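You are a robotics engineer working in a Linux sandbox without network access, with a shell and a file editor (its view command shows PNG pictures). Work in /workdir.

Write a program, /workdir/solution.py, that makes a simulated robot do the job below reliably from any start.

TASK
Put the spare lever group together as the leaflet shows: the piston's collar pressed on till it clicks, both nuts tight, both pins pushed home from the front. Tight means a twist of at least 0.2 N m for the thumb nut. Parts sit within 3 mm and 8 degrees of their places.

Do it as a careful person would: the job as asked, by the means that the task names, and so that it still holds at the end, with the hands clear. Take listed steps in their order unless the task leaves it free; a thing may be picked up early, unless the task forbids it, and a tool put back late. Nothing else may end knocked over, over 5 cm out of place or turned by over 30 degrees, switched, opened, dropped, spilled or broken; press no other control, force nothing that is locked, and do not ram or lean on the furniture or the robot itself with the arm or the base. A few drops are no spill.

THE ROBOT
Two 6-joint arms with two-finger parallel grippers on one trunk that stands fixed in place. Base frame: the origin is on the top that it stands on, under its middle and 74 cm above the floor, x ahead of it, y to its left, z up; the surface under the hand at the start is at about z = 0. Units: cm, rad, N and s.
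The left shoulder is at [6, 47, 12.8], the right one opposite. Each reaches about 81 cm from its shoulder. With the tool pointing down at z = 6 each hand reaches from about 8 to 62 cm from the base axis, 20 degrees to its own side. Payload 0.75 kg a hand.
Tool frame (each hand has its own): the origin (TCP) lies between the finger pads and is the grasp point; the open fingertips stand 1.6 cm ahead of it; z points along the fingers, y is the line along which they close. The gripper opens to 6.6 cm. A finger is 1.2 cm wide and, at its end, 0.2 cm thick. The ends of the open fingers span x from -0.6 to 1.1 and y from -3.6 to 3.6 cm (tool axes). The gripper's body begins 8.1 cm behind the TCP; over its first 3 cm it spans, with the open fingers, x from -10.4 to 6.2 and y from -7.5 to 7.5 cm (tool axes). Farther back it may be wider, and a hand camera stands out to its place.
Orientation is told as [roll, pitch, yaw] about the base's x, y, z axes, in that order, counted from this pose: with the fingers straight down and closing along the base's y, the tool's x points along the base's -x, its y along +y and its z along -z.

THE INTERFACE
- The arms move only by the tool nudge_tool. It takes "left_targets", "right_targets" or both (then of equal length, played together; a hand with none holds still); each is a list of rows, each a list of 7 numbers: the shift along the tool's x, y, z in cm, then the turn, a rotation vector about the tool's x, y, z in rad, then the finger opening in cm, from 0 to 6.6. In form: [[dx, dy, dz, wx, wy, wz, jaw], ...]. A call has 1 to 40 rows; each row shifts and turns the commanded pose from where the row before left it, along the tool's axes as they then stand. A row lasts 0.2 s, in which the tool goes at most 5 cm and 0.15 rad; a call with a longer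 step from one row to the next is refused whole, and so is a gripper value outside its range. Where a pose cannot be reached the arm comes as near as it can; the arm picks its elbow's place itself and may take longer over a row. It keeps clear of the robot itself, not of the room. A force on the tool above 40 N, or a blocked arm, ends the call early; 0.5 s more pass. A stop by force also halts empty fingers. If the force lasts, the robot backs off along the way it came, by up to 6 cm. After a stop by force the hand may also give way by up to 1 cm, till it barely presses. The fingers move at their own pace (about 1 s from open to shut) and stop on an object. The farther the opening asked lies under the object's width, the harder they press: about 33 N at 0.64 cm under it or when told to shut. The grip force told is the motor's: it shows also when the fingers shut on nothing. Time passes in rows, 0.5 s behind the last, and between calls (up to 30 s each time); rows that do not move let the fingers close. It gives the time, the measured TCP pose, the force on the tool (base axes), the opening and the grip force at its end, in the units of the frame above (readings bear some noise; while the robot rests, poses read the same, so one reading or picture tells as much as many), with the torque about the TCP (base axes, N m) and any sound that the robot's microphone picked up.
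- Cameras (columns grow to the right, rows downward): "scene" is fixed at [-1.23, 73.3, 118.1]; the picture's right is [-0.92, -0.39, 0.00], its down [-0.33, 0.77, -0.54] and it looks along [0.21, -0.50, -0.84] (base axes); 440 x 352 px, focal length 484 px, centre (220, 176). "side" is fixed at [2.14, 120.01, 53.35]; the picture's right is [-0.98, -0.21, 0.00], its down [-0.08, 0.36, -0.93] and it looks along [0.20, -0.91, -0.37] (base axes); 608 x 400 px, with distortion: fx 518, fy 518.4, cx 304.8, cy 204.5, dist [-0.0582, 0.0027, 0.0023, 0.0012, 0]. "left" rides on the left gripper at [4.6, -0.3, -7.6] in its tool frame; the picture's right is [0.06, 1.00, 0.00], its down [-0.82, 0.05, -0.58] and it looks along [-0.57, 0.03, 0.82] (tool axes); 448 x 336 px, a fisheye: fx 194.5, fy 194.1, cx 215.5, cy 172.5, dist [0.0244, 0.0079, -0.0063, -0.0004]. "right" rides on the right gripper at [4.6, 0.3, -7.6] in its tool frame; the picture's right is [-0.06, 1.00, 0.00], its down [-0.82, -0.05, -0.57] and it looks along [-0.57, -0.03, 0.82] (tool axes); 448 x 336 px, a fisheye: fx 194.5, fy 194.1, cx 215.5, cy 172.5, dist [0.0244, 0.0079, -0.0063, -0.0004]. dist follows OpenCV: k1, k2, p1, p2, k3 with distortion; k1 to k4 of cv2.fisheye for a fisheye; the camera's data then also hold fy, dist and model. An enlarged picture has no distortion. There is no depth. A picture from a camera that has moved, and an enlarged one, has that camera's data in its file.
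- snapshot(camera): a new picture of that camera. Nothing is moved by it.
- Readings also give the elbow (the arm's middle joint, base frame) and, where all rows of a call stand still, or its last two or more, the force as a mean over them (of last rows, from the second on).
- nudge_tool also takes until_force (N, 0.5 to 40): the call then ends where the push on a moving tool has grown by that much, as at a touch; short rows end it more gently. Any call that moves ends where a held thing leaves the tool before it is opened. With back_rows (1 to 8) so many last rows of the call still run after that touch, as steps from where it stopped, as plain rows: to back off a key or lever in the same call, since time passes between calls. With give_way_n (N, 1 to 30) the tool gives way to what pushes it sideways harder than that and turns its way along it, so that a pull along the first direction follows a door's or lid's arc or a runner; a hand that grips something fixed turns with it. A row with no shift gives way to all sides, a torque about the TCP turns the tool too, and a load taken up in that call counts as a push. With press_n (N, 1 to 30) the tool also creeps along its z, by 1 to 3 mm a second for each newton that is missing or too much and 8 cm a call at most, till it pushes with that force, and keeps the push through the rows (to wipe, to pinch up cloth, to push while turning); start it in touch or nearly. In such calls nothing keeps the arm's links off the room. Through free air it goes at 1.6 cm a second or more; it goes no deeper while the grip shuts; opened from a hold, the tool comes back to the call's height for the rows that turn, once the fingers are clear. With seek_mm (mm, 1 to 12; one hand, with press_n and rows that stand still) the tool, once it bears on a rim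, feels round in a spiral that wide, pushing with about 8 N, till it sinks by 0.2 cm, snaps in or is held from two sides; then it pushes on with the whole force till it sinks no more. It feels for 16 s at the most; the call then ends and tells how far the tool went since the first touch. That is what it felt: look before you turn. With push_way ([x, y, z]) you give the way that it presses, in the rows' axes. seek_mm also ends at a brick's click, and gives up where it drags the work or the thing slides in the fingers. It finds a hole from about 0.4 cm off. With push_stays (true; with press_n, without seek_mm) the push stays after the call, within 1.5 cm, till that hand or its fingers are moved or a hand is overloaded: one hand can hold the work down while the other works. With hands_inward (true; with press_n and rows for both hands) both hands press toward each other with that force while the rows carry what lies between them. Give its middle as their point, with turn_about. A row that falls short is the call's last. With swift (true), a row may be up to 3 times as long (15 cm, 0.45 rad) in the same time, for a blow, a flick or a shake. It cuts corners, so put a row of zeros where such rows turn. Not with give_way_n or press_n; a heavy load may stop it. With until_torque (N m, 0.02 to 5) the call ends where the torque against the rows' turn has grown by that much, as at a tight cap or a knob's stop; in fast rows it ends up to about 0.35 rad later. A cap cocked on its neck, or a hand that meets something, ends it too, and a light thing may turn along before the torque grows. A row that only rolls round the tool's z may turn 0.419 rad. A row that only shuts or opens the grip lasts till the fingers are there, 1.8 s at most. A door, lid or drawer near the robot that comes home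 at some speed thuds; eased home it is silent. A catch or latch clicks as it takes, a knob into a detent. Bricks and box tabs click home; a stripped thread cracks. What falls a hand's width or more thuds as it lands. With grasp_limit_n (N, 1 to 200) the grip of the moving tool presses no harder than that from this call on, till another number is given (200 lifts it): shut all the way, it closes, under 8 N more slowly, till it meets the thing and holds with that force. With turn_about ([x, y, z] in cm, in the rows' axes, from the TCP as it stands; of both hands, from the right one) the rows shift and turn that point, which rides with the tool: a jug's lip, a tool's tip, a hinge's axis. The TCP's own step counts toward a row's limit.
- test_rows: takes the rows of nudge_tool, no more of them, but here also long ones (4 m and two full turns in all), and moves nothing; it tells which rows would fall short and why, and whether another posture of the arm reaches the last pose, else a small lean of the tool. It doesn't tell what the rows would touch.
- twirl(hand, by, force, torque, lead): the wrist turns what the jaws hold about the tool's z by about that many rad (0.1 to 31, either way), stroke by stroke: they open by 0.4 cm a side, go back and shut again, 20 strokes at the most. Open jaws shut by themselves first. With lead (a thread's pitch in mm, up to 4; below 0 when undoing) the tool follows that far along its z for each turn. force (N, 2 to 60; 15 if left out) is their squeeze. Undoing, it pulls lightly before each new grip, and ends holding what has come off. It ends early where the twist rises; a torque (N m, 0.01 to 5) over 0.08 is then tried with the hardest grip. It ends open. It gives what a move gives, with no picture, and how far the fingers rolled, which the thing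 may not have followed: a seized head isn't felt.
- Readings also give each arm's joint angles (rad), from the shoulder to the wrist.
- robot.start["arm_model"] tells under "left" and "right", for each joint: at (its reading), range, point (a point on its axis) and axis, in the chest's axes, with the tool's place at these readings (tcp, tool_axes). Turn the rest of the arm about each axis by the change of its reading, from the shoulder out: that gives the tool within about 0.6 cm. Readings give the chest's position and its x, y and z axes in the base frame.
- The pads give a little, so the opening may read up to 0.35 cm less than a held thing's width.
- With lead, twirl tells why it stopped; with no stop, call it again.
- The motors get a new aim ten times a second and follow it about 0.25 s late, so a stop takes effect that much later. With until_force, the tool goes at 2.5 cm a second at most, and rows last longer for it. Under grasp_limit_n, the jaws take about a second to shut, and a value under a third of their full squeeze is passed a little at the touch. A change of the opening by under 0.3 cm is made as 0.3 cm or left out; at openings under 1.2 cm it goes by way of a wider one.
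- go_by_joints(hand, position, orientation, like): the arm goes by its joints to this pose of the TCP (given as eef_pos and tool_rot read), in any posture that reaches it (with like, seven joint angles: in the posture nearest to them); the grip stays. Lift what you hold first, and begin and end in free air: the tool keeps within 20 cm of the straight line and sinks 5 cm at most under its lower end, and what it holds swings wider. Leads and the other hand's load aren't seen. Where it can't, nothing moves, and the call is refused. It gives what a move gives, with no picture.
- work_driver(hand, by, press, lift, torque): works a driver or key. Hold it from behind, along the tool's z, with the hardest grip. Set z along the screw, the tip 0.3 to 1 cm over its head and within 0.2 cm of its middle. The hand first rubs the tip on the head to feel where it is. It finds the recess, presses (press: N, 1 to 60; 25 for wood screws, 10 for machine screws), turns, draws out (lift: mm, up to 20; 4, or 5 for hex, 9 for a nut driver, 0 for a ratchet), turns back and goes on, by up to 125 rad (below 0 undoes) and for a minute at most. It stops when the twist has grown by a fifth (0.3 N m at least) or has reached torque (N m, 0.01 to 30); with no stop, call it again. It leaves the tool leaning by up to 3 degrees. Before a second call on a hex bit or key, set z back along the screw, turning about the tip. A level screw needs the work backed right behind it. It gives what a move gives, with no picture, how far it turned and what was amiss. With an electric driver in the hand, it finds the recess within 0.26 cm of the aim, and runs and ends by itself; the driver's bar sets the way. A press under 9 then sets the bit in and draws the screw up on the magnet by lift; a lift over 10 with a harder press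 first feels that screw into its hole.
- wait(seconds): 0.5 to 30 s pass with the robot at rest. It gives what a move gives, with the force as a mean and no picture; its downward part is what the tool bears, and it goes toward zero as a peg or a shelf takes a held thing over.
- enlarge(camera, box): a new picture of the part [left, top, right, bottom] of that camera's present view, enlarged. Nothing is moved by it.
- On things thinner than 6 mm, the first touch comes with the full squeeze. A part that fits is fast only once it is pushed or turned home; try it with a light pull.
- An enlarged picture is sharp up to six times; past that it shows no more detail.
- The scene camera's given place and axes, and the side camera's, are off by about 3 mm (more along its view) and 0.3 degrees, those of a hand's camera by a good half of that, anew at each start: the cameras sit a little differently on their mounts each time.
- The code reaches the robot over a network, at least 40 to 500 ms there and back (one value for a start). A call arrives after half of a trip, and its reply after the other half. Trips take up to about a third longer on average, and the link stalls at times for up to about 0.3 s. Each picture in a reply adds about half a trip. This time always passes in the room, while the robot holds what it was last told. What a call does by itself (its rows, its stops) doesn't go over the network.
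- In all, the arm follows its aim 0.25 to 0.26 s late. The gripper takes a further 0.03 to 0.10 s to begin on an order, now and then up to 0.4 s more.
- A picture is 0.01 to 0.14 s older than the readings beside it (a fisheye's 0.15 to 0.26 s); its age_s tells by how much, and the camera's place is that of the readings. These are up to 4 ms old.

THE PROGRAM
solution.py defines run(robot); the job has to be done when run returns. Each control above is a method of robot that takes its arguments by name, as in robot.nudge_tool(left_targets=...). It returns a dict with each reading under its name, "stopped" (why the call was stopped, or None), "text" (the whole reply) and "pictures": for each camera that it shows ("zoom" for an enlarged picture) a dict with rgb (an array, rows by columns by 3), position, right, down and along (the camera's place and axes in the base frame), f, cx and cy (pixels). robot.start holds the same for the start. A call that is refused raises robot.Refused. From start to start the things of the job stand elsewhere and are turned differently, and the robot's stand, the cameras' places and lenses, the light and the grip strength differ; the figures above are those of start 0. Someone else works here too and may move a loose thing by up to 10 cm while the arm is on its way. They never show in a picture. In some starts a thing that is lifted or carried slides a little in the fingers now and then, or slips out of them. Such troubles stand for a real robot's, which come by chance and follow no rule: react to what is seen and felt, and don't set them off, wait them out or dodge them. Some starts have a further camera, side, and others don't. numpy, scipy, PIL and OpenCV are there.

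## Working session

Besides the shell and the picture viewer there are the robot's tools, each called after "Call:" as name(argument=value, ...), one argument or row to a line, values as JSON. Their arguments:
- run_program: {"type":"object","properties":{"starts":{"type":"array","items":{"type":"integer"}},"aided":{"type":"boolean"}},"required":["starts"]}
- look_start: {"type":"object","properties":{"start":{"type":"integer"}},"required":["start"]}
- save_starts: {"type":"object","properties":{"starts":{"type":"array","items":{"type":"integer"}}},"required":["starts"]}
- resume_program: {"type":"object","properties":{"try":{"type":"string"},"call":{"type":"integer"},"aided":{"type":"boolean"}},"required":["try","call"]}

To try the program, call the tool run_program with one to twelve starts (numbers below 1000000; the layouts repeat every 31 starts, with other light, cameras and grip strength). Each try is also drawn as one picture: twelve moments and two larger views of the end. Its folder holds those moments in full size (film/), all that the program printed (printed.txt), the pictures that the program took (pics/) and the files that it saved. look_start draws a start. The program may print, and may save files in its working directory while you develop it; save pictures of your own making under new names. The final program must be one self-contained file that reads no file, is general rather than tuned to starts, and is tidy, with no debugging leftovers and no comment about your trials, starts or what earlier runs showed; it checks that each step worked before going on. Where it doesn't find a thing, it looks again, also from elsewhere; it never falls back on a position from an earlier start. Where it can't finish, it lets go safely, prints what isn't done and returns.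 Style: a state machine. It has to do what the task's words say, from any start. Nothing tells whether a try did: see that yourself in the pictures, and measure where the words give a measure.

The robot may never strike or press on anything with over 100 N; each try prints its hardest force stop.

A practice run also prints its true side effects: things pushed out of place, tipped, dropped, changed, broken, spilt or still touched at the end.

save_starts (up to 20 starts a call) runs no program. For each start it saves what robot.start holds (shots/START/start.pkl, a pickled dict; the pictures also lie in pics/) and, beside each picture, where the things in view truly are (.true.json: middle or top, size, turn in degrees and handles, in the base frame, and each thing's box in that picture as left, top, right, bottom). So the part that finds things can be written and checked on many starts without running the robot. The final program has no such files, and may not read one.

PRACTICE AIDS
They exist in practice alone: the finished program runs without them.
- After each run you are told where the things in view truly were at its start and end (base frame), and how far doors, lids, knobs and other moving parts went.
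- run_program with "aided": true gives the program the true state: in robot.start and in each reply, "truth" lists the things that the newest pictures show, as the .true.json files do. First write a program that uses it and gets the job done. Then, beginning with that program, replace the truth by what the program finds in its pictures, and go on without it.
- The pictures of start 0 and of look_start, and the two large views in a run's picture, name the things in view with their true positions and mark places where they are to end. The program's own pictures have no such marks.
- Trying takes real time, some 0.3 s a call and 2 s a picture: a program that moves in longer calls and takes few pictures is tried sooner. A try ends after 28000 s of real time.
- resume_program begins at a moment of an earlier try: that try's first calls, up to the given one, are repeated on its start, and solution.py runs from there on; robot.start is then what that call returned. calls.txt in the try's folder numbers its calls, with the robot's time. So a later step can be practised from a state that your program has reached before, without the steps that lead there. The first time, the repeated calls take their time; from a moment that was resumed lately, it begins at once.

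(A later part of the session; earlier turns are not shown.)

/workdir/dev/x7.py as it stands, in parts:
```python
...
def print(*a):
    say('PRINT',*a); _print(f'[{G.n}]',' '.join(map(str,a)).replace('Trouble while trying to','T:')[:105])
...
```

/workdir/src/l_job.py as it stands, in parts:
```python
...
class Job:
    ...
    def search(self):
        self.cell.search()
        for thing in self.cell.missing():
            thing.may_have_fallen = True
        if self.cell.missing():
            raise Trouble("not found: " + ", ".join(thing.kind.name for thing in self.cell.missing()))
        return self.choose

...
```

```bash
cd /workdir && cat dev/nuts.py && wc -l src/*.py && cat src/k_fit.py
```

```text
import glob,re,sys
for f in sorted(sum((glob.glob(f'runs/{a}*/log.txt') for a in sys.argv[1:]),[])):
    state='';out=[];last=None
    for l in open(f,errors='ignore'):
        m=re.search(r'STATE (\w+) \| ([^|]*)\|',l)
        if m:
            state=m.group(2).strip()
            if 'tighten' in state: out.append('|')
        if 'tighten' not in state: continue
        m=re.search(r'settled across ([\d.]+) along (-?[\d.]+)',l)
        if m: last=(float(m.group(1)),float(m.group(2)))
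        if "grasp_limit_n" in l and last: out.append('%d/%d'%(round(last[0]*10),round(last[1]*10)))
        if 'until_torque' in l and 'stopped' in l: out.append('S')
        m=re.search(r'^\s*\d+\s+[\d.]+\s{1,3}-> ([\d.]+)',l)
        if m and float(m.group(1))>0.2 and out and 'S' in out[-3:]: out.append('T'+m.group(1))
    print(f.split('/')[1],' '.join(out))
   110 src/a_geom.py
   152 src/b_shapes.py
   225 src/c_parts.py
   195 src/d_vision.py
   132 src/e_belief.py
   213 src/f_arms.py
   226 src/g_plan.py
   167 src/h_moves.py
   166 src/h_views.py
   216 src/i_cell.py
   196 src/i_find.py
   267 src/j_hands.py
   286 src/k_fit.py
   207 src/l_job.py
  2758 total
# ---------------------------------------------------------------- pressing, screwing and pinning

NUT_SEAT_Z, NUT_GRIP_Z, NUT_JAW = 10.6, 11.4, 3.25
NUT_SINK = 0.125 / (2 * math.pi)  # cm for each rad
PIN_HOME = 0.09
PULL, TRAILS_X = 4.5, 7.0  # how far the group head is pulled, and the point of it that trails behind the post
TIGHT_TWIST, FULL_TWIST, ROLL_FRICTION = 0.2, 0.34, 0.04  # N m


def roll_rows(angle, most):
    count = max(1, math.ceil(abs(angle) / most))
    return [[0.0] * 5 + [angle / count]] * count


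class Strokes:
    """How an arm stands on a nut at the start of each stroke, and how far it can roll from there."""

    def __init__(self, nut, arm, q, span):
        self.nut, self.arm, self.span = nut, arm, span
        self.axes = nut.holder.world()[:3, :3].T @ arm.pose_at(q)[:3, :3]

    def tool(self, height=0.0):
        x, y, z = self.nut.pose[:3, 3]
        ends = np.array([x, y, max(NUT_GRIP_Z, z + 0.45) + height])
        return self.nut.holder.world() @ frame(self.axes, ends - self.axes @ ON_ROLL_AXIS)


class Fitter(Hands):
    """The skills that make the parts fast."""

    def __init__(self, robot):
        super().__init__(robot)
        self.stands_tried = []

    def stand_over(self, thing, grips, height, jaw, near, seat=None):
        """Bring the best-placed empty hand over a seated part; gives the arm, and its pose at a height over the grip."""
        seat, options = seat or thing.berth, []
        out = seat.way()
        for arm, (index, grip) in itertools.product(self.arms, enumerate(grips)):
            room = self.room(arm, near, alone=True)
            stand = best_stand(arm, seat.world(), thing.kind, grip, out * height, grip.width + 0.1, room, False)
            if stand:
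                options.append((stand.cost + grip.cost + self.stands_tried.count((thing, arm, index)), arm, index, stand))
        if not options:
            raise Trouble(f"no way for a hand to the {thing.kind.name}")
        _, arm, index, stand = min(options, key=lambda o: o[0])
        self.stands_tried.append((thing, arm, index))

        def tool(above):
            return seat.world(above) @ stand.turn @ grips[index].pose

        self.set_jaw(arm, jaw, rows=3)
        self.approach(arm, stand.way[-1])
        self.sight(arm, seat.holder)
        way = way_out(arm, tool(height - 0.1), out * 0.1, arm.width, self.room(arm, near, alone=True)) or stand.way
        self.drive(arm, way[:0:-1], 1.0)
        self.settle(arm, tool(height), way=-out, tolerance=0.2, slack=0.4, tries=3)
        arm.lane = out
        return arm, tool

    def draw_closer(self, head):
        """Pull the group head a few centimetres toward a shoulder, by the foot of its post."""
        grips = [pinch((POST_X, 0, 4.5), 3.2, lean, depth=0.5) for lean in (-50, -60, -70)]
        arm, tool = self.stand_over(head, grips, 3.0, 3.2, [], Place(head, np.eye(4), 3.0, axis=-EYE[0]))
        post, tail = carry(head.pose, [(POST_X, 0, 0), (TRAILS_X, 0, 0)])
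        way = unit((arm.shoulder - post) * (1, 1, 0))

        def pulled(distance):
            return flat(*(post + way * distance)[:2], 0, math.atan2(*(tail - post - way * distance)[1::-1])) @ shift(-POST_X)

        raised = carry(pulled(PULL), HEAD.points) + UP
        if self.room(arm, [head], alone=True).distance(raised).min() < 0.9 or self.ease(arm, tool(0.0), 0.9) > 0.4:
            raise Trouble("no room to pull the group head closer")
        self.play(arm, arm.rows_to_rest())
        self.set_jaw(arm, 0.0, grasp_limit_n=200)
        gone = 0.0
        for _ in range(12):
            if gone < PULL - 0.3 and norm(arm.force) < 30:
                gone += self.shove(arm, way, 0.6) or 0.0
        self.play(arm, arm.rows_to_rest())
        self.set_jaw(arm, 3.2, rows=3)
        head.put(pulled(gone), spread(0.5, 0.02, 0.003, 0.08))
        self.withdraw(arm, [head])
        self.sight(arm, head)

    def push_down(self, arm, most, limit):
        """Aim up to `most` cm below what the hand meets, till a snap is heard or the force is `limit`, then ease off.

        Gives the tool's pose at its lowest.
        """
        self.snapped, beyond, sunk = False, 0.0, 0.0
        while beyond < most and sunk < 3.0 and norm(arm.force) < limit and not self.snapped:
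            step = 0.4 if 0.5 < beyond and norm(arm.force) < limit - 10 else 0.25
            went = self.shove(arm, -UP, step)
            if went is None:
                return arm.world()
            beyond, sunk = max(0.0, beyond + step - went), sunk + went
        deepest = arm.world()
        self.shove(arm, UP, beyond)
        return deepest

    def press_collar(self, collar, piston):
        """Press on the collar's boss with the fingertips on both sides of the rod, till it clicks."""
        pokes = [poke(1.6, 1.8, lean, (lean / 16) ** 2) for lean in range(-30, 31, 5)]
        arm, tool = self.stand_over(collar, pokes, 2.8, 2.6, [collar])
        self.set_jaw(arm, 1.85, rows=4)
        self.look(arm, [piston.holder, piston])
        self.settle(arm, tool(2.6))
        self.ease(arm, tool(0.5), 0.7)
        self.push_down(arm, 6.5, 37.0)
        clicked = self.snapped
        self.ease(arm, tool(3.0), 1.5)
        self.set_jaw(arm, 2.6, rows=3)
        self.withdraw(arm, [collar])
        if not clicked:
            raise Trouble("the collar has not clicked")

    def press_cover(self, cover, piston):
        """Press the cover down on both sides of the rod; tells how far above its seat it is felt to lie."""
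        pokes = [poke(1.0, 5.4, lean, (lean / 16) ** 2) for lean in range(-40, 41, 8)]
        arm, tool = self.stand_over(cover, pokes, 3.0, 5.4, [cover])
        self.look(arm, [cover.holder, piston])
        self.ease(arm, tool(0.0), 0.7)
        height = carry(self.push_down(arm, 1.0, 30.0), PINCH)[2] - carry(tool(0.0), PINCH)[2]
        self.withdraw(arm, [cover, piston])
        return arm, height

    def square_piston(self, piston):
        """Pinch the flat end of the rod, which turns it into line with the post's."""
        grips = [pinch((0, 0, 11.45), 2.4, lean, cost=(lean / 30) ** 2) for lean in (0, 10, -10, 20, -20, 30, -30, -40)]
        arm, tool = self.stand_over(piston, grips, 2.2, 2.4, [piston])
        self.look(arm, [piston.holder, piston])
        self.settle(arm, tool(2.0), tolerance=0.1)
        self.ease(arm, tool(0.0), 1.0)
        self.settle(arm, tool(0.0), tolerance=0.1, tries=3)
        self.play(arm, arm.rows_to_rest())
        self.set_jaw(arm, 0.0, grasp_limit_n=12.0)
        width = arm.width
        self.set_jaw(arm, 2.4, rows=3, grasp_limit_n=200)
        piston.put(piston.berth.pose, spread(0.04, 0.05, 0.004, 0.02), piston.holder, piston.berth)
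        self.withdraw(arm, [piston])
        if not 0.3 < width < 1.0:
            raise Trouble(f"the end of the piston rod is felt {width:.2f} cm wide")

    def gauge_pin(self, arm, pin):
        """How far the head of a pin that is in its holes is seen to stand off the lever."""
        self.belief.loosen(pin, np.diag([0.03, 0.25, 0.06, 0.07, 0.01, 0.07]) ** 2)
        if not self.look(arm, [pin.holder, pin], carry(pin.world(), CUBE * 2.5))[1]:
            self.sight(arm, pin)
        return float((pin.pose - pin.berth.pose)[:3, 3] @ FRONT)

    def push_pin(self, pin):
        """Push a pin on with the shut fingertips, slowly, till its head is seen to lie on the lever."""
        pokes = [poke(1.6, 2.4, lean, cost, HEAD_UP) for lean, cost in PIN_LEANS]
        arm, tool = self.stand_over(pin, pokes, 1.6, 2.4, [pin])
        out = self.gauge_pin(arm, pin)
        for beyond in (0.08, 0.16, 0.25):
            self.set_jaw(arm, 0.0, rows=3)
            self.settle(arm, tool(out + 0.6), way=-arm.lane, tolerance=0.12, tries=3)
            self.ease(arm, tool(-beyond), 0.35)
            self.ease(arm, tool(0.6), 0.3)
            self.ease(arm, tool(1.6), 1.0)
            self.set_jaw(arm, 2.4, rows=3)
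            out = self.gauge_pin(arm, pin)
            if out < PIN_HOME:
                break
        self.withdraw(arm, [pin])
        if out > 2 * PIN_HOME:
            raise Trouble(f"the pin stands {out:.2f} cm out")

    def turning_stand(self, arm, nut):
        """The arm's posture at the start of a stroke on a nut, and the roll that there is room for; or None."""
        spot = carry(nut.holder.world(), (*nut.pose[:2, 3], NUT_GRIP_Z))
        room = self.room(arm, [nut], alone=True)
        tool = frame(rot_z(math.atan2(*(spot - arm.shoulder)[1::-1])) @ DOWNWARD, spot + UP * PINCH[2])
        q = leaned_into_reach(arm, shift(z=1.8) @ tool, spot + UP * 1.8, 0.0)
        q = None if q is None else arm.reach(shift(z=-1.8) @ arm.pose_at(q))
        if q is None:
            return None
        rolls = np.arange(-2.7, 2.71, 0.05)
        free = [elbow_room(arm, np.r_[q[:5], roll], NUT_JAW, room) > 0.3 for roll in rolls]
        runs = [list(run) for fine, run in itertools.groupby(range(len(rolls)), free.__getitem__) if fine]
        if not runs:
            return None
        run = max(runs, key=lambda r: len(r) - 3 * abs(rolls[r].mean()))
        return np.r_[q[:5], rolls[run[0]]], min(rolls[run[-1]] - rolls[run[0]], 2.0)

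    def start_nut(self, arm, place, turn):
        """Press the held nut onto its stud till it is seen to sit on the thread."""
        nut, head = arm.held, place.holder

        def tool(distance):
            return place.world(distance) @ turn @ inv(nut.pose)

        for _ in range(5):
            self.look_at_load(arm, [head])
            self.settle(arm, tool(0.7), nut.pose[:3, 3], tolerance=0.06)
            self.ease(arm, tool(0.0), 0.8, nut.pose[:3, 3])
            for _ in range(2):
                self.shove(arm, -UP, 0.4)
            self.play(arm, arm.rows_to_rest())
            self.belief.loosen(nut, slip(nut.pose, 0.1, 0.04))
            self.look_at_load(arm, [head])
            off = gap(place.world(), nut.world())[:3]
            if norm(off[:2]) < 0.2 and off[2] < 0.17:
                return
            self.step(arm, tool(0.9), nut.pose[:3, 3], UP, 0.1, 0.4, True)
        raise Trouble("the thumb nut does not start on its stud")

    def grasp_nut(self, nut):
        """Put the open fingers round a nut on its stud, at the start of a stroke."""
        stands = [(arm, *stand) for arm in self.arms for stand in [self.turning_stand(arm, nut)] if stand]
        if not stands:
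            raise Trouble("no room to turn the thumb nut")
        strokes = Strokes(nut, *max(stands, key=lambda s: s[2] + 4 * tilt_of(s[0].pose_at(s[1]))))
        arm = strokes.arm
        way = way_out(arm, strokes.tool(), UP * 1.8, NUT_JAW, self.room(arm, [nut], alone=True))
        if way is None:
            raise Trouble("no way for a hand to the thumb nut")
        self.set_jaw(arm, NUT_JAW, rows=2)
        self.approach(arm, way[-1])
        self.watch_nut(strokes)
        self.settle(arm, strokes.tool(1.8), ON_ROLL_AXIS, tolerance=0.12, slack=0.4)
        if self.ease(arm, strokes.tool(), 0.9, ON_ROLL_AXIS) > 0.4:
            raise Trouble("the fingers met something beside the thumb nut")
        return strokes

    def watch_nut(self, strokes):
        nut = strokes.nut
        self.belief.loosen(nut.holder, spread(0.1, 0, 0, 0.01))
        self.belief.loosen(nut, spread(0, 0.15, 0, 0))
        self.sight_all(strokes.arm, [nut.holder, nut])

    def centre_on_nut(self, strokes):
        for tolerance, slack in ((0.14, 0.25), (0.25, 0.35)):
            self.settle(strokes.arm, strokes.tool(), ON_ROLL_AXIS, tolerance=tolerance, slack=slack, tries=3)
        if abs(self.miss(strokes.arm, strokes.tool(), ON_ROLL_AXIS, -UP)[1]) > 0.5:
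            raise Trouble("the fingers are not level with the thumb nut")

    def run_down(self, strokes):
        """Turn a nut with a light grip, which cannot drag the head, till it is about to meet the cover."""
        arm, nut, span = strokes.arm, strokes.nut, strokes.span
        shut = [row + [0.0] for row in [STILL, *roll_rows(span, 0.4), STILL]]
        stalls = 0
        while nut.pose[2, 3] > NUT_SEAT_Z + 0.13 and stalls < 3:
            before = nut.pose[2, 3]
            count = int(np.clip((before - NUT_SEAT_Z - 0.08) / NUT_SINK / span, 1, 7 / span))
            for _ in range(count):
                self.centre_on_nut(strokes)
                self.play(arm, arm.rows_to_rest() + shut + [STILL] * 2 + roll_rows(-span, 0.4) + [STILL],
                          grasp_limit_n=6.0 + 5 * stalls)
            self.watch_nut(strokes)
            stalls += before - nut.pose[2, 3] < 0.3 * count * span * NUT_SINK

    def tighten(self, strokes):
        """Turn a nut with the hardest grip till it bears, then pull it up; gives the twist that it took."""
        arm = strokes.arm
        bending = 0.25 * norm(strokes.axes[:2, 2])  # a leaning hand spends this much of its twist on the stud

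        def grip():
            self.centre_on_nut(strokes)
            self.play(arm, arm.rows_to_rest() + [STILL + [0.0]], grasp_limit_n=200)
            arm.jaw = 0.0
            return arm.q[5]

        def release(roll):
            self.set_jaw(arm, NUT_JAW, rows=3)
            arm.aim[5] = arm.reading[5]
            self.play(arm, arm.rows_to_rest() + roll_rows(roll - arm.q[5], 0.3) + [STILL])
            arm.aim[5] = arm.reading[5]

        for _ in range(int(20 / strokes.span)):
            roll = grip()
            bears = self.attempt(arm, roll_rows(strokes.span, 0.06), until_torque=0.18) and arm.width > 2.0
            release(roll)
            if bears:
                roll, twists = grip(), [0.0]
                while len(twists) < 7 and sum(twists[-2:]) / 2 < FULL_TWIST:
                    self.play(arm, roll_rows(0.1, 0.05) + [STILL] * 2)
                    twists.append(-float(arm.moment @ arm.world()[:3, 2]) - bending)
                release(roll)
                twist = max(np.convolve(twists, (0.5, 0.5), "valid")) - ROLL_FRICTION
                if twist > TIGHT_TWIST:
                    return twist
            self.watch_nut(strokes)
        raise Trouble("the thumb nut does not come tight")
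```

```bash
cd /workdir && python3 dev/nuts.py 060; for s in 154 161; do echo == $s; awk '/STATE.*tighten/{f=1} f' runs/060_start$s/log.txt | grep -a -n -E "tighten|until_torque|-> " | head -50 | cut -c1-200; done
```

```text
060_start152 | 1/-1 1/0 1/0 1/0 0/1 0/1 S 1/1 T0.34 | 0/0 0/0 0/1 0/1 0/2 0/2 S 0/2 0/2 S 0/2 0/1 S 0/1 T0.26
060_start153 | 0/0 0/-1 0/1 1/0 1/0 1/-1 2/-1 S 1/-2 T0.32 | 1/-2 0/0 1/2 1/2 1/-2 1/0 0/1 S 0/1 T0.25
060_start154 | 1/0 0/0 0/0 0/1 1/1 S 0/1 T0.39 | 0/0 0/-1 1/-1 1/-1 1/-1 S 1/-1
060_start155 | 1/0 1/0 0/0 0/0 1/0 1/1 S 0/0 T0.27 | 1/-1 0/-1 1/0 2/-1 1/-2 S 0/-2 T0.25
060_start156 | 1/-1 1/-1 1/0 0/0 0/0 0/0 S 1/0 T0.24 | 1/0 1/0 1/0 0/0 0/0 S 0/1 T0.23
060_start157 | 1/1 0/0 1/0 1/0 1/-1 S 0/-1 T0.30 | 1/0 1/-1 1/-1 1/0 0/0 S 0/0 T0.22
060_start158 | 1/1 1/0 1/-1 1/2 0/2 1/1 S 1/1 T0.31 | 1/0 1/-1 1/0 1/0 1/2 S 0/3 1/3 S | 1/5 | 1/-1 S 1/-2 T0.24
060_start159 | 1/0 1/0 1/0 0/0 1/-1 1/0 S 0/-1 T0.36 | 1/-2 0/-2 0/-2 1/-1 0/-1 1/-1 S 1/-1 T0.22
060_start160 | 0/0 0/0 0/0 1/0 S 1/0 T0.28 | 1/-2 1/1 1/1 0/1 1/2 S 0/2 T0.22
060_start161 | 1/-1 1/-1 0/0 0/-2 1/0 S 1/0 T0.38 | 0/0 0/1 0/1 0/1 S 1/0
060_start162 | 1/0 0/0 1/0 1/0 S 1/0 T0.34 | 1/0 1/1 1/1 0/2 S 0/2 T0.31
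060_start182 | 1/1 0/0 0/2 0/1 1/2 1/2 S 0/3 T0.32 | 0/-1 1/-1 0/1 0/0 S 0/0
== 154
1: 592 1006.6  STATE fasten | tighten a thumb nut | real 720 cpu 84
16: 599 1014.3    -> -0.00
17: 599 1014.3  tighten(_)
21: 601 1023.5   . nudge l 30 {'until_torque': 0.18} pos [19.5  27.59 13.05] F [ 3.2 -1.8 -2.9] M [ 0.2  -0.06  0.04] w 2.48 33.4  
29: 606 1036.8   . nudge l 30 {'until_torque': 0.18} pos [19.38 27.53 13.05] F [ 0.8  2.  -1.9] M [-0.17 -0.09  0.05] w 2.44 33.1  
38: 612 1050.1   . nudge l 30 {'until_torque': 0.18} pos [19.37 27.54 13.1 ] F [-0.8  3.  -0.6] M [-0.26 -0.05  0.04] w 2.51 33.0  
46: 617 1063.3   . nudge l 30 {'until_torque': 0.18} pos [19.38 27.55 13.11] F [ 2.1 -1.9  0.4] M [-0.1   0.02  0.16] w 2.44 33.0  
55: 623 1073.1   . nudge l 30 {'until_torque': 0.18} pos [19.34 27.6  13.18] F [-0.9  2.6  0.4] M [-0.05 -0.1  -0.18] w 2.48 32.8 ['stopped in row 8 (left hand): the torque grew by the amount asked; t
68: 633 1088.0   -> 0.39
72: 634 1090.1  STATE fasten | tighten a thumb nut | real 792 cpu 86
88: 642 1101.7    -> -0.03
89: 642 1101.7  tighten(_)
93: 644 1112.4   . nudge l 30 {'until_torque': 0.18} pos [17.13 18.61 12.96] F [ 1.9 -2.7 -0.2] M [0.   0.03 0.04] w 2.48 33.1  
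101: 649 1127.2   . nudge l 30 {'until_torque': 0.18} pos [17.1  18.58 12.96] F [-0.5 -1.3 -1.3] M [ 0.06 -0.1   0.08] w 2.51 33.0  
110: 655 1141.8   . nudge l 30 {'until_torque': 0.18} pos [17.07 18.57 12.95] F [ 1.4 -3.1  1.6] M [-0.07 -0.02  0.08] w 2.44 33.1  
118: 660 1158.5   . nudge l 30 {'until_torque': 0.18} pos [17.08 18.6  12.97] F [ 0.5  1.  -1.6] M [-0.17 -0.15  0.08] w 2.48 33.1  
127: 666 1176.2   . nudge l 30 {'until_torque': 0.18} pos [17.11 18.6  13.02] F [-0.4  0.4  2.5] M [ 0.15 -0.05 -0.08] w 2.51 32.8 ['stopped in row 30 (left hand): the torque grew by the amount asked;
141: 677 1193.4   -> 0.20
165: 687 1208.0    -> 0.10
198: 704 1237.3    -> 0.02
221: 717 1260.6    -> 0.23
253: 734 1294.2    -> -0.00
281: 747 1312.0    -> -0.01
286: 750 1315.8    -> 0.05
323: 769 1352.5    -> 0.09
332: 774 1358.9     -> 0.12
338: 777 1362.5     -> -0.00
345: 781 1367.1     -> 0.09
367: 793 1392.7    -> -0.00
399: 810 1425.9    -> 0.06
427: 823 1447.2    -> -0.07
431: 825 1450.2    -> -0.08
471: 846 1488.5    -> 0.08
479: 850 1493.9     -> 0.03
485: 853 1497.3     -> -0.12
491: 856 1500.7     -> 0.04
513: 868 1526.3    -> -0.02
543: 883 1556.8    -> -0.03
571: 896 1578.5    -> 0.10
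575: 898 1582.0    -> -0.07
609: 914 1601.0    -> 0.12
614: 917 1604.4    -> 0.04
617: 918 1606.3    -> 0.10
648: 934 1625.0    -> 0.17
652: 936 1627.3    -> 0.05
655: 937 1629.2    -> 0.07
== 161
1: 573 1057.2  STATE fasten | tighten a thumb nut | real 729 cpu 88
16: 580 1065.9    -> -0.09
17: 580 1065.9  tighten(_)
21: 582 1074.1   . nudge l 30 {'until_torque': 0.18} pos [25.26  5.42 12.94] F [ 0.5 -1.1  0. ] M [0.05 0.02 0.01] w 2.46 33.3  
29: 587 1087.0   . nudge l 30 {'until_torque': 0.18} pos [25.23  5.38 12.96] F [ 1.9 -1.1  0. ] M [0.02 0.34 0.1 ] w 2.46 33.1  
37: 592 1100.1   . nudge l 30 {'until_torque': 0.18} pos [25.25  5.35 13.  ] F [-0.5  2.2  0.7] M [-0.15  0.19  0.07] w 2.5 33.3  
45: 597 1113.5   . nudge l 30 {'until_torque': 0.18} pos [25.23  5.31 12.87] F [ 2.4 -4.8  1.5] M [0.22 0.4  0.11] w 2.46 33.1  
54: 603 1128.1   . nudge l 30 {'until_torque': 0.18} pos [25.21  5.4  13.04] F [-0.9  3.6  1. ] M [-0.28 -0.05 -0.16] w 2.5 33.0 ['stopped in row 15 (left hand): the torque grew by the amount asked; t
66: 612 1142.6   -> 0.38
70: 613 1144.8  STATE fasten | tighten a thumb nut | real 803 cpu 90
90: 624 1170.8    -> -0.03
91: 624 1170.8  tighten(_)
95: 626 1179.0   . nudge r 30 {'until_torque': 0.18} pos [29.47 -3.82 12.94] F [-0.6 -0.5  0. ] M [-0.09 -0.13  0.11] w 2.43 32.7  
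104: 632 1193.2   . nudge r 30 {'until_torque': 0.18} pos [29.49 -3.84 13.19] F [-0.7  0.7  0.1] M [-0.17 -0.1   0.07] w 2.5 33.3  
112: 637 1206.6   . nudge r 30 {'until_torque': 0.18} pos [29.46 -3.8  13.15] F [-0.4  0.6 -0.3] M [-0.22 -0.15  0.09] w 2.5 33.0  
120: 642 1223.5   . nudge r 30 {'until_torque': 0.18} pos [29.48 -3.81 13.11] F [3.  7.2 6.3] M [-0.12  0.05 -0.1 ] w 2.43 32.9 ['stopped in row 30 (right hand): the torque grew by the amount asked; t
137: 656 1246.1   -> 0.20
163: 668 1269.5    -> 0.01
193: 683 1293.3    -> 0.03
221: 696 1313.0    -> 0.09
225: 698 1315.9    -> 0.02
258: 714 1344.2    -> -0.01
266: 718 1350.5     -> -0.06
272: 721 1354.3     -> 0.02
279: 725 1359.6     -> 0.09
308: 739 1382.3    -> 0.06
312: 741 1385.5    -> -0.01
347: 758 1413.1    -> -0.02
355: 762 1419.0     -> 0.12
361: 765 1422.8     -> 0.01
368: 769 1428.0     -> 0.12
396: 782 1449.8    -> 0.05
400: 784 1453.0    -> 0.01
440: 805 1497.3    -> 0.10
444: 807 1500.0    -> 0.07
447: 808 1502.0    -> 0.04
480: 826 1542.7    -> 0.13
484: 828 1545.1    -> 0.09
487: 829 1547.2    -> -0.00
```

```bash
cd /workdir && for s in 154 161; do echo == $s; awk '/STATE.*tighten/{c++} c>=1' runs/060_start$s/log.txt | sed -n '52,70p;120,142p' | cut -c1-190; done
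```

```text
== 154
 621 1068.7     settled across 0.06 along 0.11 turn 0.4 band [0.85 1.1  1.07 0.84 0.81 0.57]
 621 1068.7     settled across 0.06 along 0.11 turn 0.4 band [0.85 1.1  1.07 0.84 0.81 0.57]
 622 1070.0   . nudge l 2 {'grasp_limit_n': 200} pos [19.33 27.59 13.2 ] F [0.4 2.9 0.3] M [-0.07  0.1  -0.03] w 2.48 33.6  
 623 1073.1   . nudge l 30 {'until_torque': 0.18} pos [19.34 27.6  13.18] F [-0.9  2.6  0.4] M [-0.05 -0.1  -0.18] w 2.48 32.8 ['stopped in row 8 (left hand): the torque grew by the amount a
 624 1074.6   . nudge l 3  pos [19.34 27.59 13.19] F [-0.8  2.2 -1.3] M [-0.09 -0.04 -0.02] w 3.3 0.1  
 625 1076.1   . nudge l 4  pos [19.36 27.59 13.2 ] F [-0.9  1.7 -0.5] M [-0.15  0.01 -0.01] w 3.3 0.2  
 625 1076.1     settled across 0.02 along 0.13 turn 0.9 band [0.85 1.1  1.07 0.84 0.81 0.57]
 625 1076.1     settled across 0.02 along 0.13 turn 0.9 band [0.85 1.1  1.07 0.84 0.81 0.57]
 626 1077.5   . nudge l 2 {'grasp_limit_n': 200} pos [19.34 27.57 13.21] F [-2.1  2.  -0.2] M [-0.18 -0.05 -0.02] w 2.44 32.9  
 627 1079.0   . nudge l 4  pos [19.34 27.57 13.21] F [ 0.5  0.  -0.3] M [-0.13  0.06  0.14] w 2.44 32.5  
 628 1080.5   . nudge l 4  pos [19.34 27.57 13.21] F [-2.3  1.5  0.1] M [-0.06 -0.15  0.17] w 2.44 33.2  
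 629 1082.0   . nudge l 4  pos [19.35 27.57 13.21] F [-2.3  1.8 -1. ] M [-0.17 -0.13  0.24] w 2.44 32.5  
 630 1083.6   . nudge l 4  pos [19.34 27.58 13.21] F [-1.  -0.4 -0.1] M [-0.07 -0.15  0.4 ] w 2.44 33.3  
 631 1085.1   . nudge l 4  pos [19.34 27.59 13.21] F [ 0.1 -1.9  2.4] M [0.09 0.09 0.46] w 2.44 33.4  
 632 1086.6   . nudge l 3  pos [19.34 27.59 13.21] F [ 0.4  0.3 -1.1] M [-0.11 -0.06  0.05] w 3.23 0.0  
 633 1088.0   . nudge l 4  pos [19.34 27.6  13.2 ] F [ 0.2 -1.3 -0.5] M [-0.11 -0.06 -0.06] w 3.23 0.1  
 633 1088.0   -> 0.39
 633 1088.0  withdraw(left,_)
 634 1090.1   . nudge l 7  pos [19.3  27.51 17.43] F [ 1.8 -0.9 -6.2] M [-0.21 -0.1   0.01] w 3.23 0.1  
 662 1162.3   . nudge l 8  pos [17.   18.59 13.01] F [ 1.9 -4.2  0. ] M [ 0.15  0.01 -0.09] w 3.27 0.1  
 663 1162.3     see group head OK score 0.77 n 125 chi 2.3 off [ 0.   -0.   -0.04] [ 0.1  0.1 -0. ] sd 0.11 err [-0.26 -0.06  0.05] tilt 0.1/0 yaw 166.2/166.0 cpu 0.2
 663 1162.3     see thumb nut OK score 0.74 n 91 chi 0.4 off [-0.01 -0.01  0.02] [0.5 0.2 0.2] sd 0.13 err [-0.24 -0.14 -0.06] tilt 1.8/0 yaw 75.9/3.0 cpu 0.0
 664 1163.9   . nudge l 2  pos [17.01 18.59 13.02] F [ 0.4 -1.7 -1.8] M [-0.11 -0.13 -0.05] w 3.27 0.1  
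 664 1163.9     settled across 0.08 along -0.08 turn 0.5 band [0.91 1.07 1.12 0.87 0.77 0.47]
 664 1163.9     settled across 0.08 along -0.08 turn 0.5 band [0.91 1.07 1.12 0.87 0.77 0.47]
 665 1165.2   . nudge l 2 {'grasp_limit_n': 200} pos [17.08 18.62 13.02] F [ 2.6 -2.8  0.3] M [0.3  0.   0.02] w 2.51 32.1  
 666 1176.2   . nudge l 30 {'until_torque': 0.18} pos [17.11 18.6  13.02] F [-0.4  0.4  2.5] M [ 0.15 -0.05 -0.08] w 2.51 32.8 ['stopped in row 30 (left hand): the torque grew by the amount 
 667 1177.7   . nudge l 3  pos [17.12 18.55 13.01] F [ 0.6 -1.9  1.6] M [ 0.2   0.05 -0.01] w 3.2 0.2  
 668 1180.0   . nudge l 8  pos [17.05 18.56 12.97] F [ 0.  -2.   0.7] M [ 0.07 -0.03 -0.03] w 3.2 0.1  
 668 1180.0     settled across 0.08 along -0.13 turn 0.7 band [0.91 1.07 1.12 0.87 0.77 0.47]
 668 1180.0     settled across 0.08 along -0.13 turn 0.7 band [0.91 1.07 1.12 0.87 0.77 0.47]
 669 1181.2   . nudge l 2 {'grasp_limit_n': 200} pos [17.11 18.56 12.95] F [ 1.8 -2.7  5.4] M [ 0.23  0.04 -0.04] w 2.48 33.3  
 670 1182.7   . nudge l 4  pos [17.11 18.56 12.95] F [ 0.6 -2.4  3. ] M [0.18 0.09 0.2 ] w 2.48 32.8  
 671 1184.3   . nudge l 4  pos [17.1  18.56 12.95] F [ 1.7 -1.4  1.2] M [0.11 0.13 0.12] w 2.48 33.1  
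 672 1185.9   . nudge l 4  pos [17.1  18.55 12.95] F [ 0.5  1.7 -0.3] M [-0.19  0.11  0.14] w 2.48 32.8  
 673 1187.4   . nudge l 4  pos [17.09 18.55 12.94] F [ 2.3 -2.8  3.5] M [0.16 0.14 0.24] w 2.48 32.6  
 674 1188.9   . nudge l 4  pos [17.09 18.55 12.94] F [ 1.9 -1.9  4.7] M [0.11 0.3  0.2 ] w 2.48 33.0  
 675 1190.4   . nudge l 4  pos [17.08 18.55 12.94] F [ 0.   1.2 -0.1] M [-0.26  0.01  0.28] w 2.48 33.4  
 676 1191.9   . nudge l 3  pos [17.04 18.59 12.96] F [-0.2  2.1 -0.5] M [-0.17  0.    0.02] w 3.27 0.1  
 677 1193.4   . nudge l 4  pos [17.02 18.57 12.96] F [-0.7  2.8 -0.7] M [-0.13  0.01 -0.02] w 3.27 0.1  
 677 1193.4   -> 0.20
 677 1193.4  withdraw(left,_)
== 161
 601 1120.1     settled across 0.06 along -0.00 turn 0.8 band [1.03 0.92 0.8  0.55 1.12 0.53]
 602 1121.5   . nudge l 2 {'grasp_limit_n': 200} pos [25.19  5.37 13.05] F [ 1.2 -2.  -0.8] M [0.03 0.14 0.03] w 2.5 33.2  
 603 1128.1   . nudge l 30 {'until_torque': 0.18} pos [25.21  5.4  13.04] F [-0.9  3.6  1. ] M [-0.28 -0.05 -0.16] w 2.5 33.0 ['stopped in row 15 (left hand): the torque grew by the amount a
 604 1129.7   . nudge l 3  pos [25.2   5.42 13.05] F [-1.1  3.1 -2.3] M [-0.21 -0.09 -0.02] w 3.3 0.1  
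 605 1131.5   . nudge l 5  pos [25.21  5.42 13.06] F [-1.7  2.6 -1.4] M [-0.14 -0.11 -0.02] w 3.3 0.0  
 605 1131.5     settled across 0.08 along -0.00 turn 0.7 band [1.03 0.92 0.8  0.55 1.12 0.53]
 605 1131.5     settled across 0.08 along -0.00 turn 0.7 band [1.03 0.92 0.8  0.55 1.12 0.53]
 606 1132.9   . nudge l 2 {'grasp_limit_n': 200} pos [25.2   5.37 13.07] F [-0.6  0.6  0.3] M [-0.19 -0.08 -0.04] w 2.43 33.3  
 607 1134.5   . nudge l 4  pos [25.2   5.37 13.07] F [ 0.6 -0.1 -0.7] M [-0.01 -0.05  0.3 ] w 2.43 32.8  
 608 1136.1   . nudge l 4  pos [25.2   5.37 13.07] F [-0.4 -1.5  1.5] M [ 0.07 -0.09  0.23] w 2.43 33.2  
 609 1137.7   . nudge l 4  pos [25.2   5.38 13.07] F [-0.8 -1.6  0.3] M [ 0.01 -0.16  0.39] w 2.43 33.1  
 610 1139.4   . nudge l 4  pos [25.19  5.39 13.07] F [ 1.3 -6.1  5.5] M [0.14 0.13 0.44] w 2.43 33.5  
 611 1141.0   . nudge l 3  pos [25.19  5.41 13.07] F [-1.2  1.6 -1.9] M [-0.21 -0.09  0.03] w 3.23 0.0  
 612 1142.6   . nudge l 4  pos [25.2   5.42 13.11] F [-2.9  5.2 -2.5] M [-0.16 -0.11 -0.03] w 3.23 0.0  
 612 1142.6   -> 0.38
 612 1142.6  withdraw(left,_)
 613 1144.8   . nudge l 7  pos [25.17  5.45 17.2 ] F [ 0.  -0.9 -4.8] M [-0.18 -0.07 -0.01] w 3.23 0.1  
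 613 1144.8  CHECKPOINT 13 613
 613 1144.8  STATE fasten | tighten a thumb nut | real 803 cpu 90
 642 1223.5   . nudge r 30 {'until_torque': 0.18} pos [29.48 -3.81 13.11] F [3.  7.2 6.3] M [-0.12  0.05 -0.1 ] w 2.43 32.9 ['stopped in row 30 (right hand): the torque grew by the amount as
 643 1225.2   . nudge r 3  pos [29.47 -3.79 13.06] F [3.5 5.8 2.4] M [-0.15  0.04  0.02] w 3.23 0.0  
 644 1227.6   . nudge r 8  pos [29.43 -3.9  13.11] F [-3.6 -9.  -3.4] M [ 0.2  -0.02  0.  ] w 3.23 0.1  
 645 1228.8   . nudge r 2  pos [29.44 -3.86 13.12] F [-0.2 -1.3  0.5] M [-0.06 -0.03  0.02] w 3.23 0.1  
 646 1230.0   . nudge r 2  pos [29.44 -3.85 13.12] F [-0.6 -1.4  0.4] M [-0.02 -0.07  0.02] w 3.23 0.0  
 647 1231.3   . nudge r 2  pos [29.44 -3.85 13.13] F [-0.4 -0.8 -0.2] M [ 0.01 -0.03  0.03] w 3.23 0.2  
 647 1231.3     settled across 0.06 along 0.01 turn 1.2 band [0.95 0.92 0.92 0.86 1.01 1.06]
 647 1231.3     settled across 0.06 along 0.01 turn 1.2 band [0.95 0.92 0.92 0.86 1.01 1.06]
 648 1232.8   . nudge r 2 {'grasp_limit_n': 200} pos [29.46 -3.77 13.12] F [2.  5.5 2.4] M [-0.33  0.02 -0.02] w 2.46 32.9  
 649 1234.4   . nudge r 4  pos [29.42 -3.76 13.13] F [-2.4 -4.7 -0.9] M [ 0.22 -0.22  0.13] w 2.46 33.2  
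 650 1236.0   . nudge r 4  pos [29.41 -3.74 13.12] F [ 1.7  3.3 -0.2] M [-0.12  0.02  0.09] w 2.43 33.0  
 651 1237.6   . nudge r 4  pos [29.4  -3.73 13.12] F [1.8 4.8 2.8] M [-0.27 -0.03  0.07] w 2.43 33.2  
 652 1239.2   . nudge r 4  pos [29.41 -3.73 13.12] F [2.2 5.7 1.4] M [-0.29  0.    0.22] w 2.43 32.6  
 653 1240.9   . nudge r 4  pos [29.42 -3.72 13.11] F [0.7 3.9 2.2] M [-0.18 -0.03  0.15] w 2.43 32.7  
 654 1242.5   . nudge r 4  pos [29.43 -3.73 13.12] F [-2.1 -3.9 -0.3] M [ 0.15 -0.26  0.33] w 2.43 32.3  
 655 1244.5   . nudge r 3  pos [29.45 -3.74 13.07] F [2.9 5.8 1.9] M [-0.18  0.03 -0.06] w 3.23 0.1  
 656 1246.1   . nudge r 4  pos [29.4  -3.81 13.07] F [-3.5 -5.8 -3.1] M [ 0.19 -0.05 -0.05] w 3.23 0.0  
 656 1246.1   -> 0.20
 656 1246.1  withdraw(right,_)
 657 1248.3   . nudge r 7  pos [29.43 -3.89 17.02] F [-4.5 -9.8 -5.2] M [ 0.19 -0.05  0.  ] w 3.23 0.1  
 657 1248.3  CHECKPOINT 14 657
 657 1248.3  STATE fasten | turn the piston rod into line | real 881 cpu 92
 657 1248.3  square_piston(piston)
```

```bash
cd /workdir && cat > dev/tw.py <<'E'
import glob,re,sys
for f in sorted(sum((glob.glob(f'runs/{a}*/log.txt') for a in sys.argv[1:]),[])):
    state='';out=[];pull=False
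    for l in open(f,errors='ignore'):
        m=re.search(r'STATE (\w+) \| ([^|]*)\|',l)
        if m:
            state=m.group(2).strip()
            if 'tighten' in state: out.append('\n     |')
        if 'tighten' not in state: continue
        m=re.search(r'nudge (\w) (\d+) (.*?) ?pos .* M \[\s*(\S+)\s+(\S+)\s+(\S+?)\s*\] w ([\d.]+)',l)
        if m:
            hand,n,opt,mx,my,mz,w=m.groups()
            if 'until_torque' in opt:
                s=re.search(r'stopped in row (\d+)',l)
                out.append(f'{hand}[S{s.group(1)}/{n}]' if s else f'({float(mz):.2f})')
            elif n=='4' and float(w)<2.8 and not opt.strip(): out.append(f'{float(mz):.2f}')
        m=re.search(r'^\s*\d+\s+[\d.]+\s{1,3}-> ([\d.]+)',l)
        if m and float(m.group(1))>0.19: out.append('T'+m.group(1))
    print(f.split('/')[1],' '.join(out))
E
python3 dev/tw.py 060 056
```

```text
056_start108 
     | (0.03) (0.04) (0.04) (0.04) (-0.01) (0.23) l[S4/28] 0.15 0.26 0.25 0.36 0.39 T0.34 
     | (0.06) (0.09) (0.10) (0.07) (0.12) l[S29/30] 0.05 0.11 0.22 0.22 0.18 0.11 l[S3/30] 0.13 0.16 0.15 0.30 0.23 0.20 T0.22
056_start109 
     | (0.07) (0.02) (0.04) (0.04) l[S21/31] 0.25 0.30 0.32 0.14 0.18 0.29 T0.27 
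     | (0.07) (0.10) (0.11) l[S30/30] 0.20 0.23 0.17 0.18 0.25 0.32 T0.24
056_start111 
     | (0.07) (0.05) (0.07) (0.10) (0.13) l[S10/30] 0.21 0.29 0.28 0.41 T0.30 
     | (0.10) (0.11) (0.09) l[S24/30] 0.08 0.09 0.15 0.23 0.14 0.21 l[S3/30] 0.12 0.19 0.28 0.28 0.32 0.40 T0.32
056_start112 
     | (0.05) (0.06) (0.06) (0.09) l[S21/30] 0.20 0.15 0.15 0.27 0.24 0.31 T0.23 
     | (0.05) (0.08) (0.09) (0.11) (0.05) (0.17) l[S15/30] 0.22 0.25 0.27 0.33 0.29 0.27 T0.27
056_start114 
     | (0.01) (0.02) (0.05) (0.06) (0.17) (0.01) (0.02) (0.02) l[S3/31] 0.09 0.21 0.30 0.34 0.44 T0.35 
     | (0.05) (0.10) (0.11) l[S22/30] 0.15 0.24 0.16 0.22 0.09 0.18 l[S3/30] 0.25 0.28 0.34 0.31 0.34 0.38 T0.32
056_start115 
     | (0.00) (0.03) (0.04) l[S30/30] (0.04) (0.01) (0.03) (0.04) (0.01) (0.00) (-0.02) 
     | 
     | (0.03) l[S30/30] 0.23 0.31 0.26 0.21 0.23 0.39 T0.27 
     | (0.04) (0.04) (0.10) (0.11) (0.17) l[S15/30] 0.13 0.26 0.17 0.26 0.24 0.22 T0.21
056_start116 
     | (0.05) (0.06) (0.03) (0.07) (0.04) (0.18) l[S7/30] 0.23 0.30 0.34 0.32 0.28 0.15 T0.29 
     | (0.10) (0.07) (0.07) (0.00) (0.08) l[S26/31] 0.16 0.11 0.09 0.16 0.28 0.27 T0.23
056_start121 
     | (0.04) (0.07) (0.07) (0.16) r[S14/29] 0.23 0.33 0.40 T0.32 
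     | (0.07) (0.08) (0.08) (0.05) l[S26/31] 0.17 0.14 0.20 0.10 0.19 0.14 l[S3/31] 0.22 0.28 0.19 0.25 0.21 0.19 T0.21
056_start122 
     | (0.02) (0.04) (0.04) (0.07) l[S26/30] 0.16 0.30 0.32 0.38 T0.31 
     | (0.06) (0.10) (0.08) (0.09) (0.14) l[S18/30] 0.22 0.16 0.14 0.25 0.14 0.23 l[S3/30] 0.16 0.17 0.17 0.22 0.33 0.27 T0.26
056_start123 
     | (0.00) (0.04) (0.02) (0.09) l[S11/30] 0.23 0.27 0.42 T0.30 
     | (0.13) (0.12) (0.10) (0.16) (0.17) l[S17/30] 0.20 0.20 0.29 0.28 0.25 0.29 T0.25
056_start124 
     | (0.04) (0.06) (0.05) (0.04) (0.07) (0.05) (0.16) l[S11/30] 0.25 0.28 0.37 0.39 T0.34 
     | (0.12) (0.10) (0.12) (0.13) (0.07) (0.25) r[S10/30] 0.19 0.25 0.22 0.23 0.27 0.28 T0.23
056_start128 
     | (0.07) (0.04) (0.03) (0.08) (0.12) l[S24/30] 0.04 0.18 0.28 0.27 0.32 0.35 T0.30 
     | (0.06) (0.09) (0.09) l[S29/31] 0.16 0.15 0.27 0.24 0.23 -0.02 T0.22
060_start152 
     | (0.05) (0.06) (0.03) (0.08) (0.23) r[S3/30] 0.16 0.30 0.32 0.34 0.43 T0.34 
     | (0.05) (0.05) (0.12) (0.09) (0.16) r[S9/29] 0.10 0.17 0.20 0.19 0.22 0.23 r[S3/29] 0.29 0.14 0.09 0.11 0.11 0.25 r[S3/29] 0.23 0.33 0.28 0.28 0.31 0.30 T0.26
060_start153 
     | (0.02) (0.09) (0.06) (-0.04) (0.04) (0.14) l[S13/30] 0.25 0.36 0.37 T0.32 
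     | (0.08) (0.05) (0.12) (0.09) (0.11) (0.17) l[S15/30] 0.11 0.08 0.14 0.29 0.28 0.31 T0.25
060_start154 
     | (0.04) (0.05) (0.04) (0.16) l[S8/30] 0.14 0.17 0.24 0.40 0.46 T0.39 
     | (0.04) (0.08) (0.08) (0.08) l[S30/30] 0.20 0.12 0.14 0.24 0.20 0.28 T0.20
060_start155 
     | (0.04) (0.06) (0.06) (0.03) (0.07) l[S26/30] 0.20 0.33 0.30 0.16 0.20 0.34 T0.27 
     | (0.10) (0.07) (0.10) (0.17) r[S29/30] 0.20 0.30 0.27 0.23 0.29 0.23 T0.25
060_start156 
     | (0.06) (0.01) (0.06) (0.08) (0.10) l[S8/30] 0.24 0.25 0.32 0.24 0.15 0.05 T0.24 
     | (0.12) (0.10) (0.10) (0.21) l[S14/30] 0.14 0.22 0.24 0.27 0.28 0.27 T0.23
060_start157 
     | (0.05) (0.11) (0.06) (0.05) l[S22/30] 0.21 0.22 0.27 0.41 T0.30 
     | (0.07) (0.04) (0.07) (0.19) l[S15/30] 0.09 0.08 0.13 0.19 0.22 0.30 T0.22
060_start158 
     | (0.05) (0.08) (0.03) (0.06) (0.19) r[S4/30] 0.11 0.26 0.24 0.29 0.37 0.34 T0.31 
     | (0.05) (0.13) (0.09) (0.25) r[S6/30] 0.22 0.10 0.08 0.08 0.05 0.27 r[S3/30] 
     | 
     | r[S3/30] 0.22 0.22 0.23 0.28 0.25 0.31 T0.24
060_start159 
     | (0.09) (0.07) (0.11) (0.05) (0.12) l[S8/30] 0.14 0.23 0.32 0.35 0.45 T0.36 
     | (0.09) (0.10) (0.08) (0.10) (0.17) l[S17/30] 0.05 0.12 0.29 0.23 0.26 0.27 T0.22
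060_start160 
     | (0.05) (0.04) (0.07) r[S14/29] 0.20 0.24 0.28 0.26 0.32 0.32 T0.28 
     | (0.09) (0.08) (0.05) (0.18) r[S14/31] 0.14 0.18 0.23 0.28 0.25 0.19 T0.22
060_start161 
     | (0.01) (0.10) (0.07) (0.11) l[S15/30] 0.30 0.23 0.39 0.44 T0.38 
     | (0.11) (0.07) (0.09) r[S30/30] 0.13 0.09 0.07 0.22 0.15 0.33 T0.20
060_start162 
     | (0.09) (0.04) (0.04) r[S26/31] 0.25 0.40 0.35 T0.34 
     | (0.08) (0.04) (0.14) r[S7/30] 0.27 0.16 0.20 0.32 0.33 0.37 T0.31
060_start182 
     | (0.01) (0.05) (0.01) (0.02) (0.14) l[S8/30] 0.31 0.41 T0.32 
     | (0.05) (0.07) (0.13) r[S23/30] 0.20 0.18 0.10 0.12 0.22 0.26 T0.20
```

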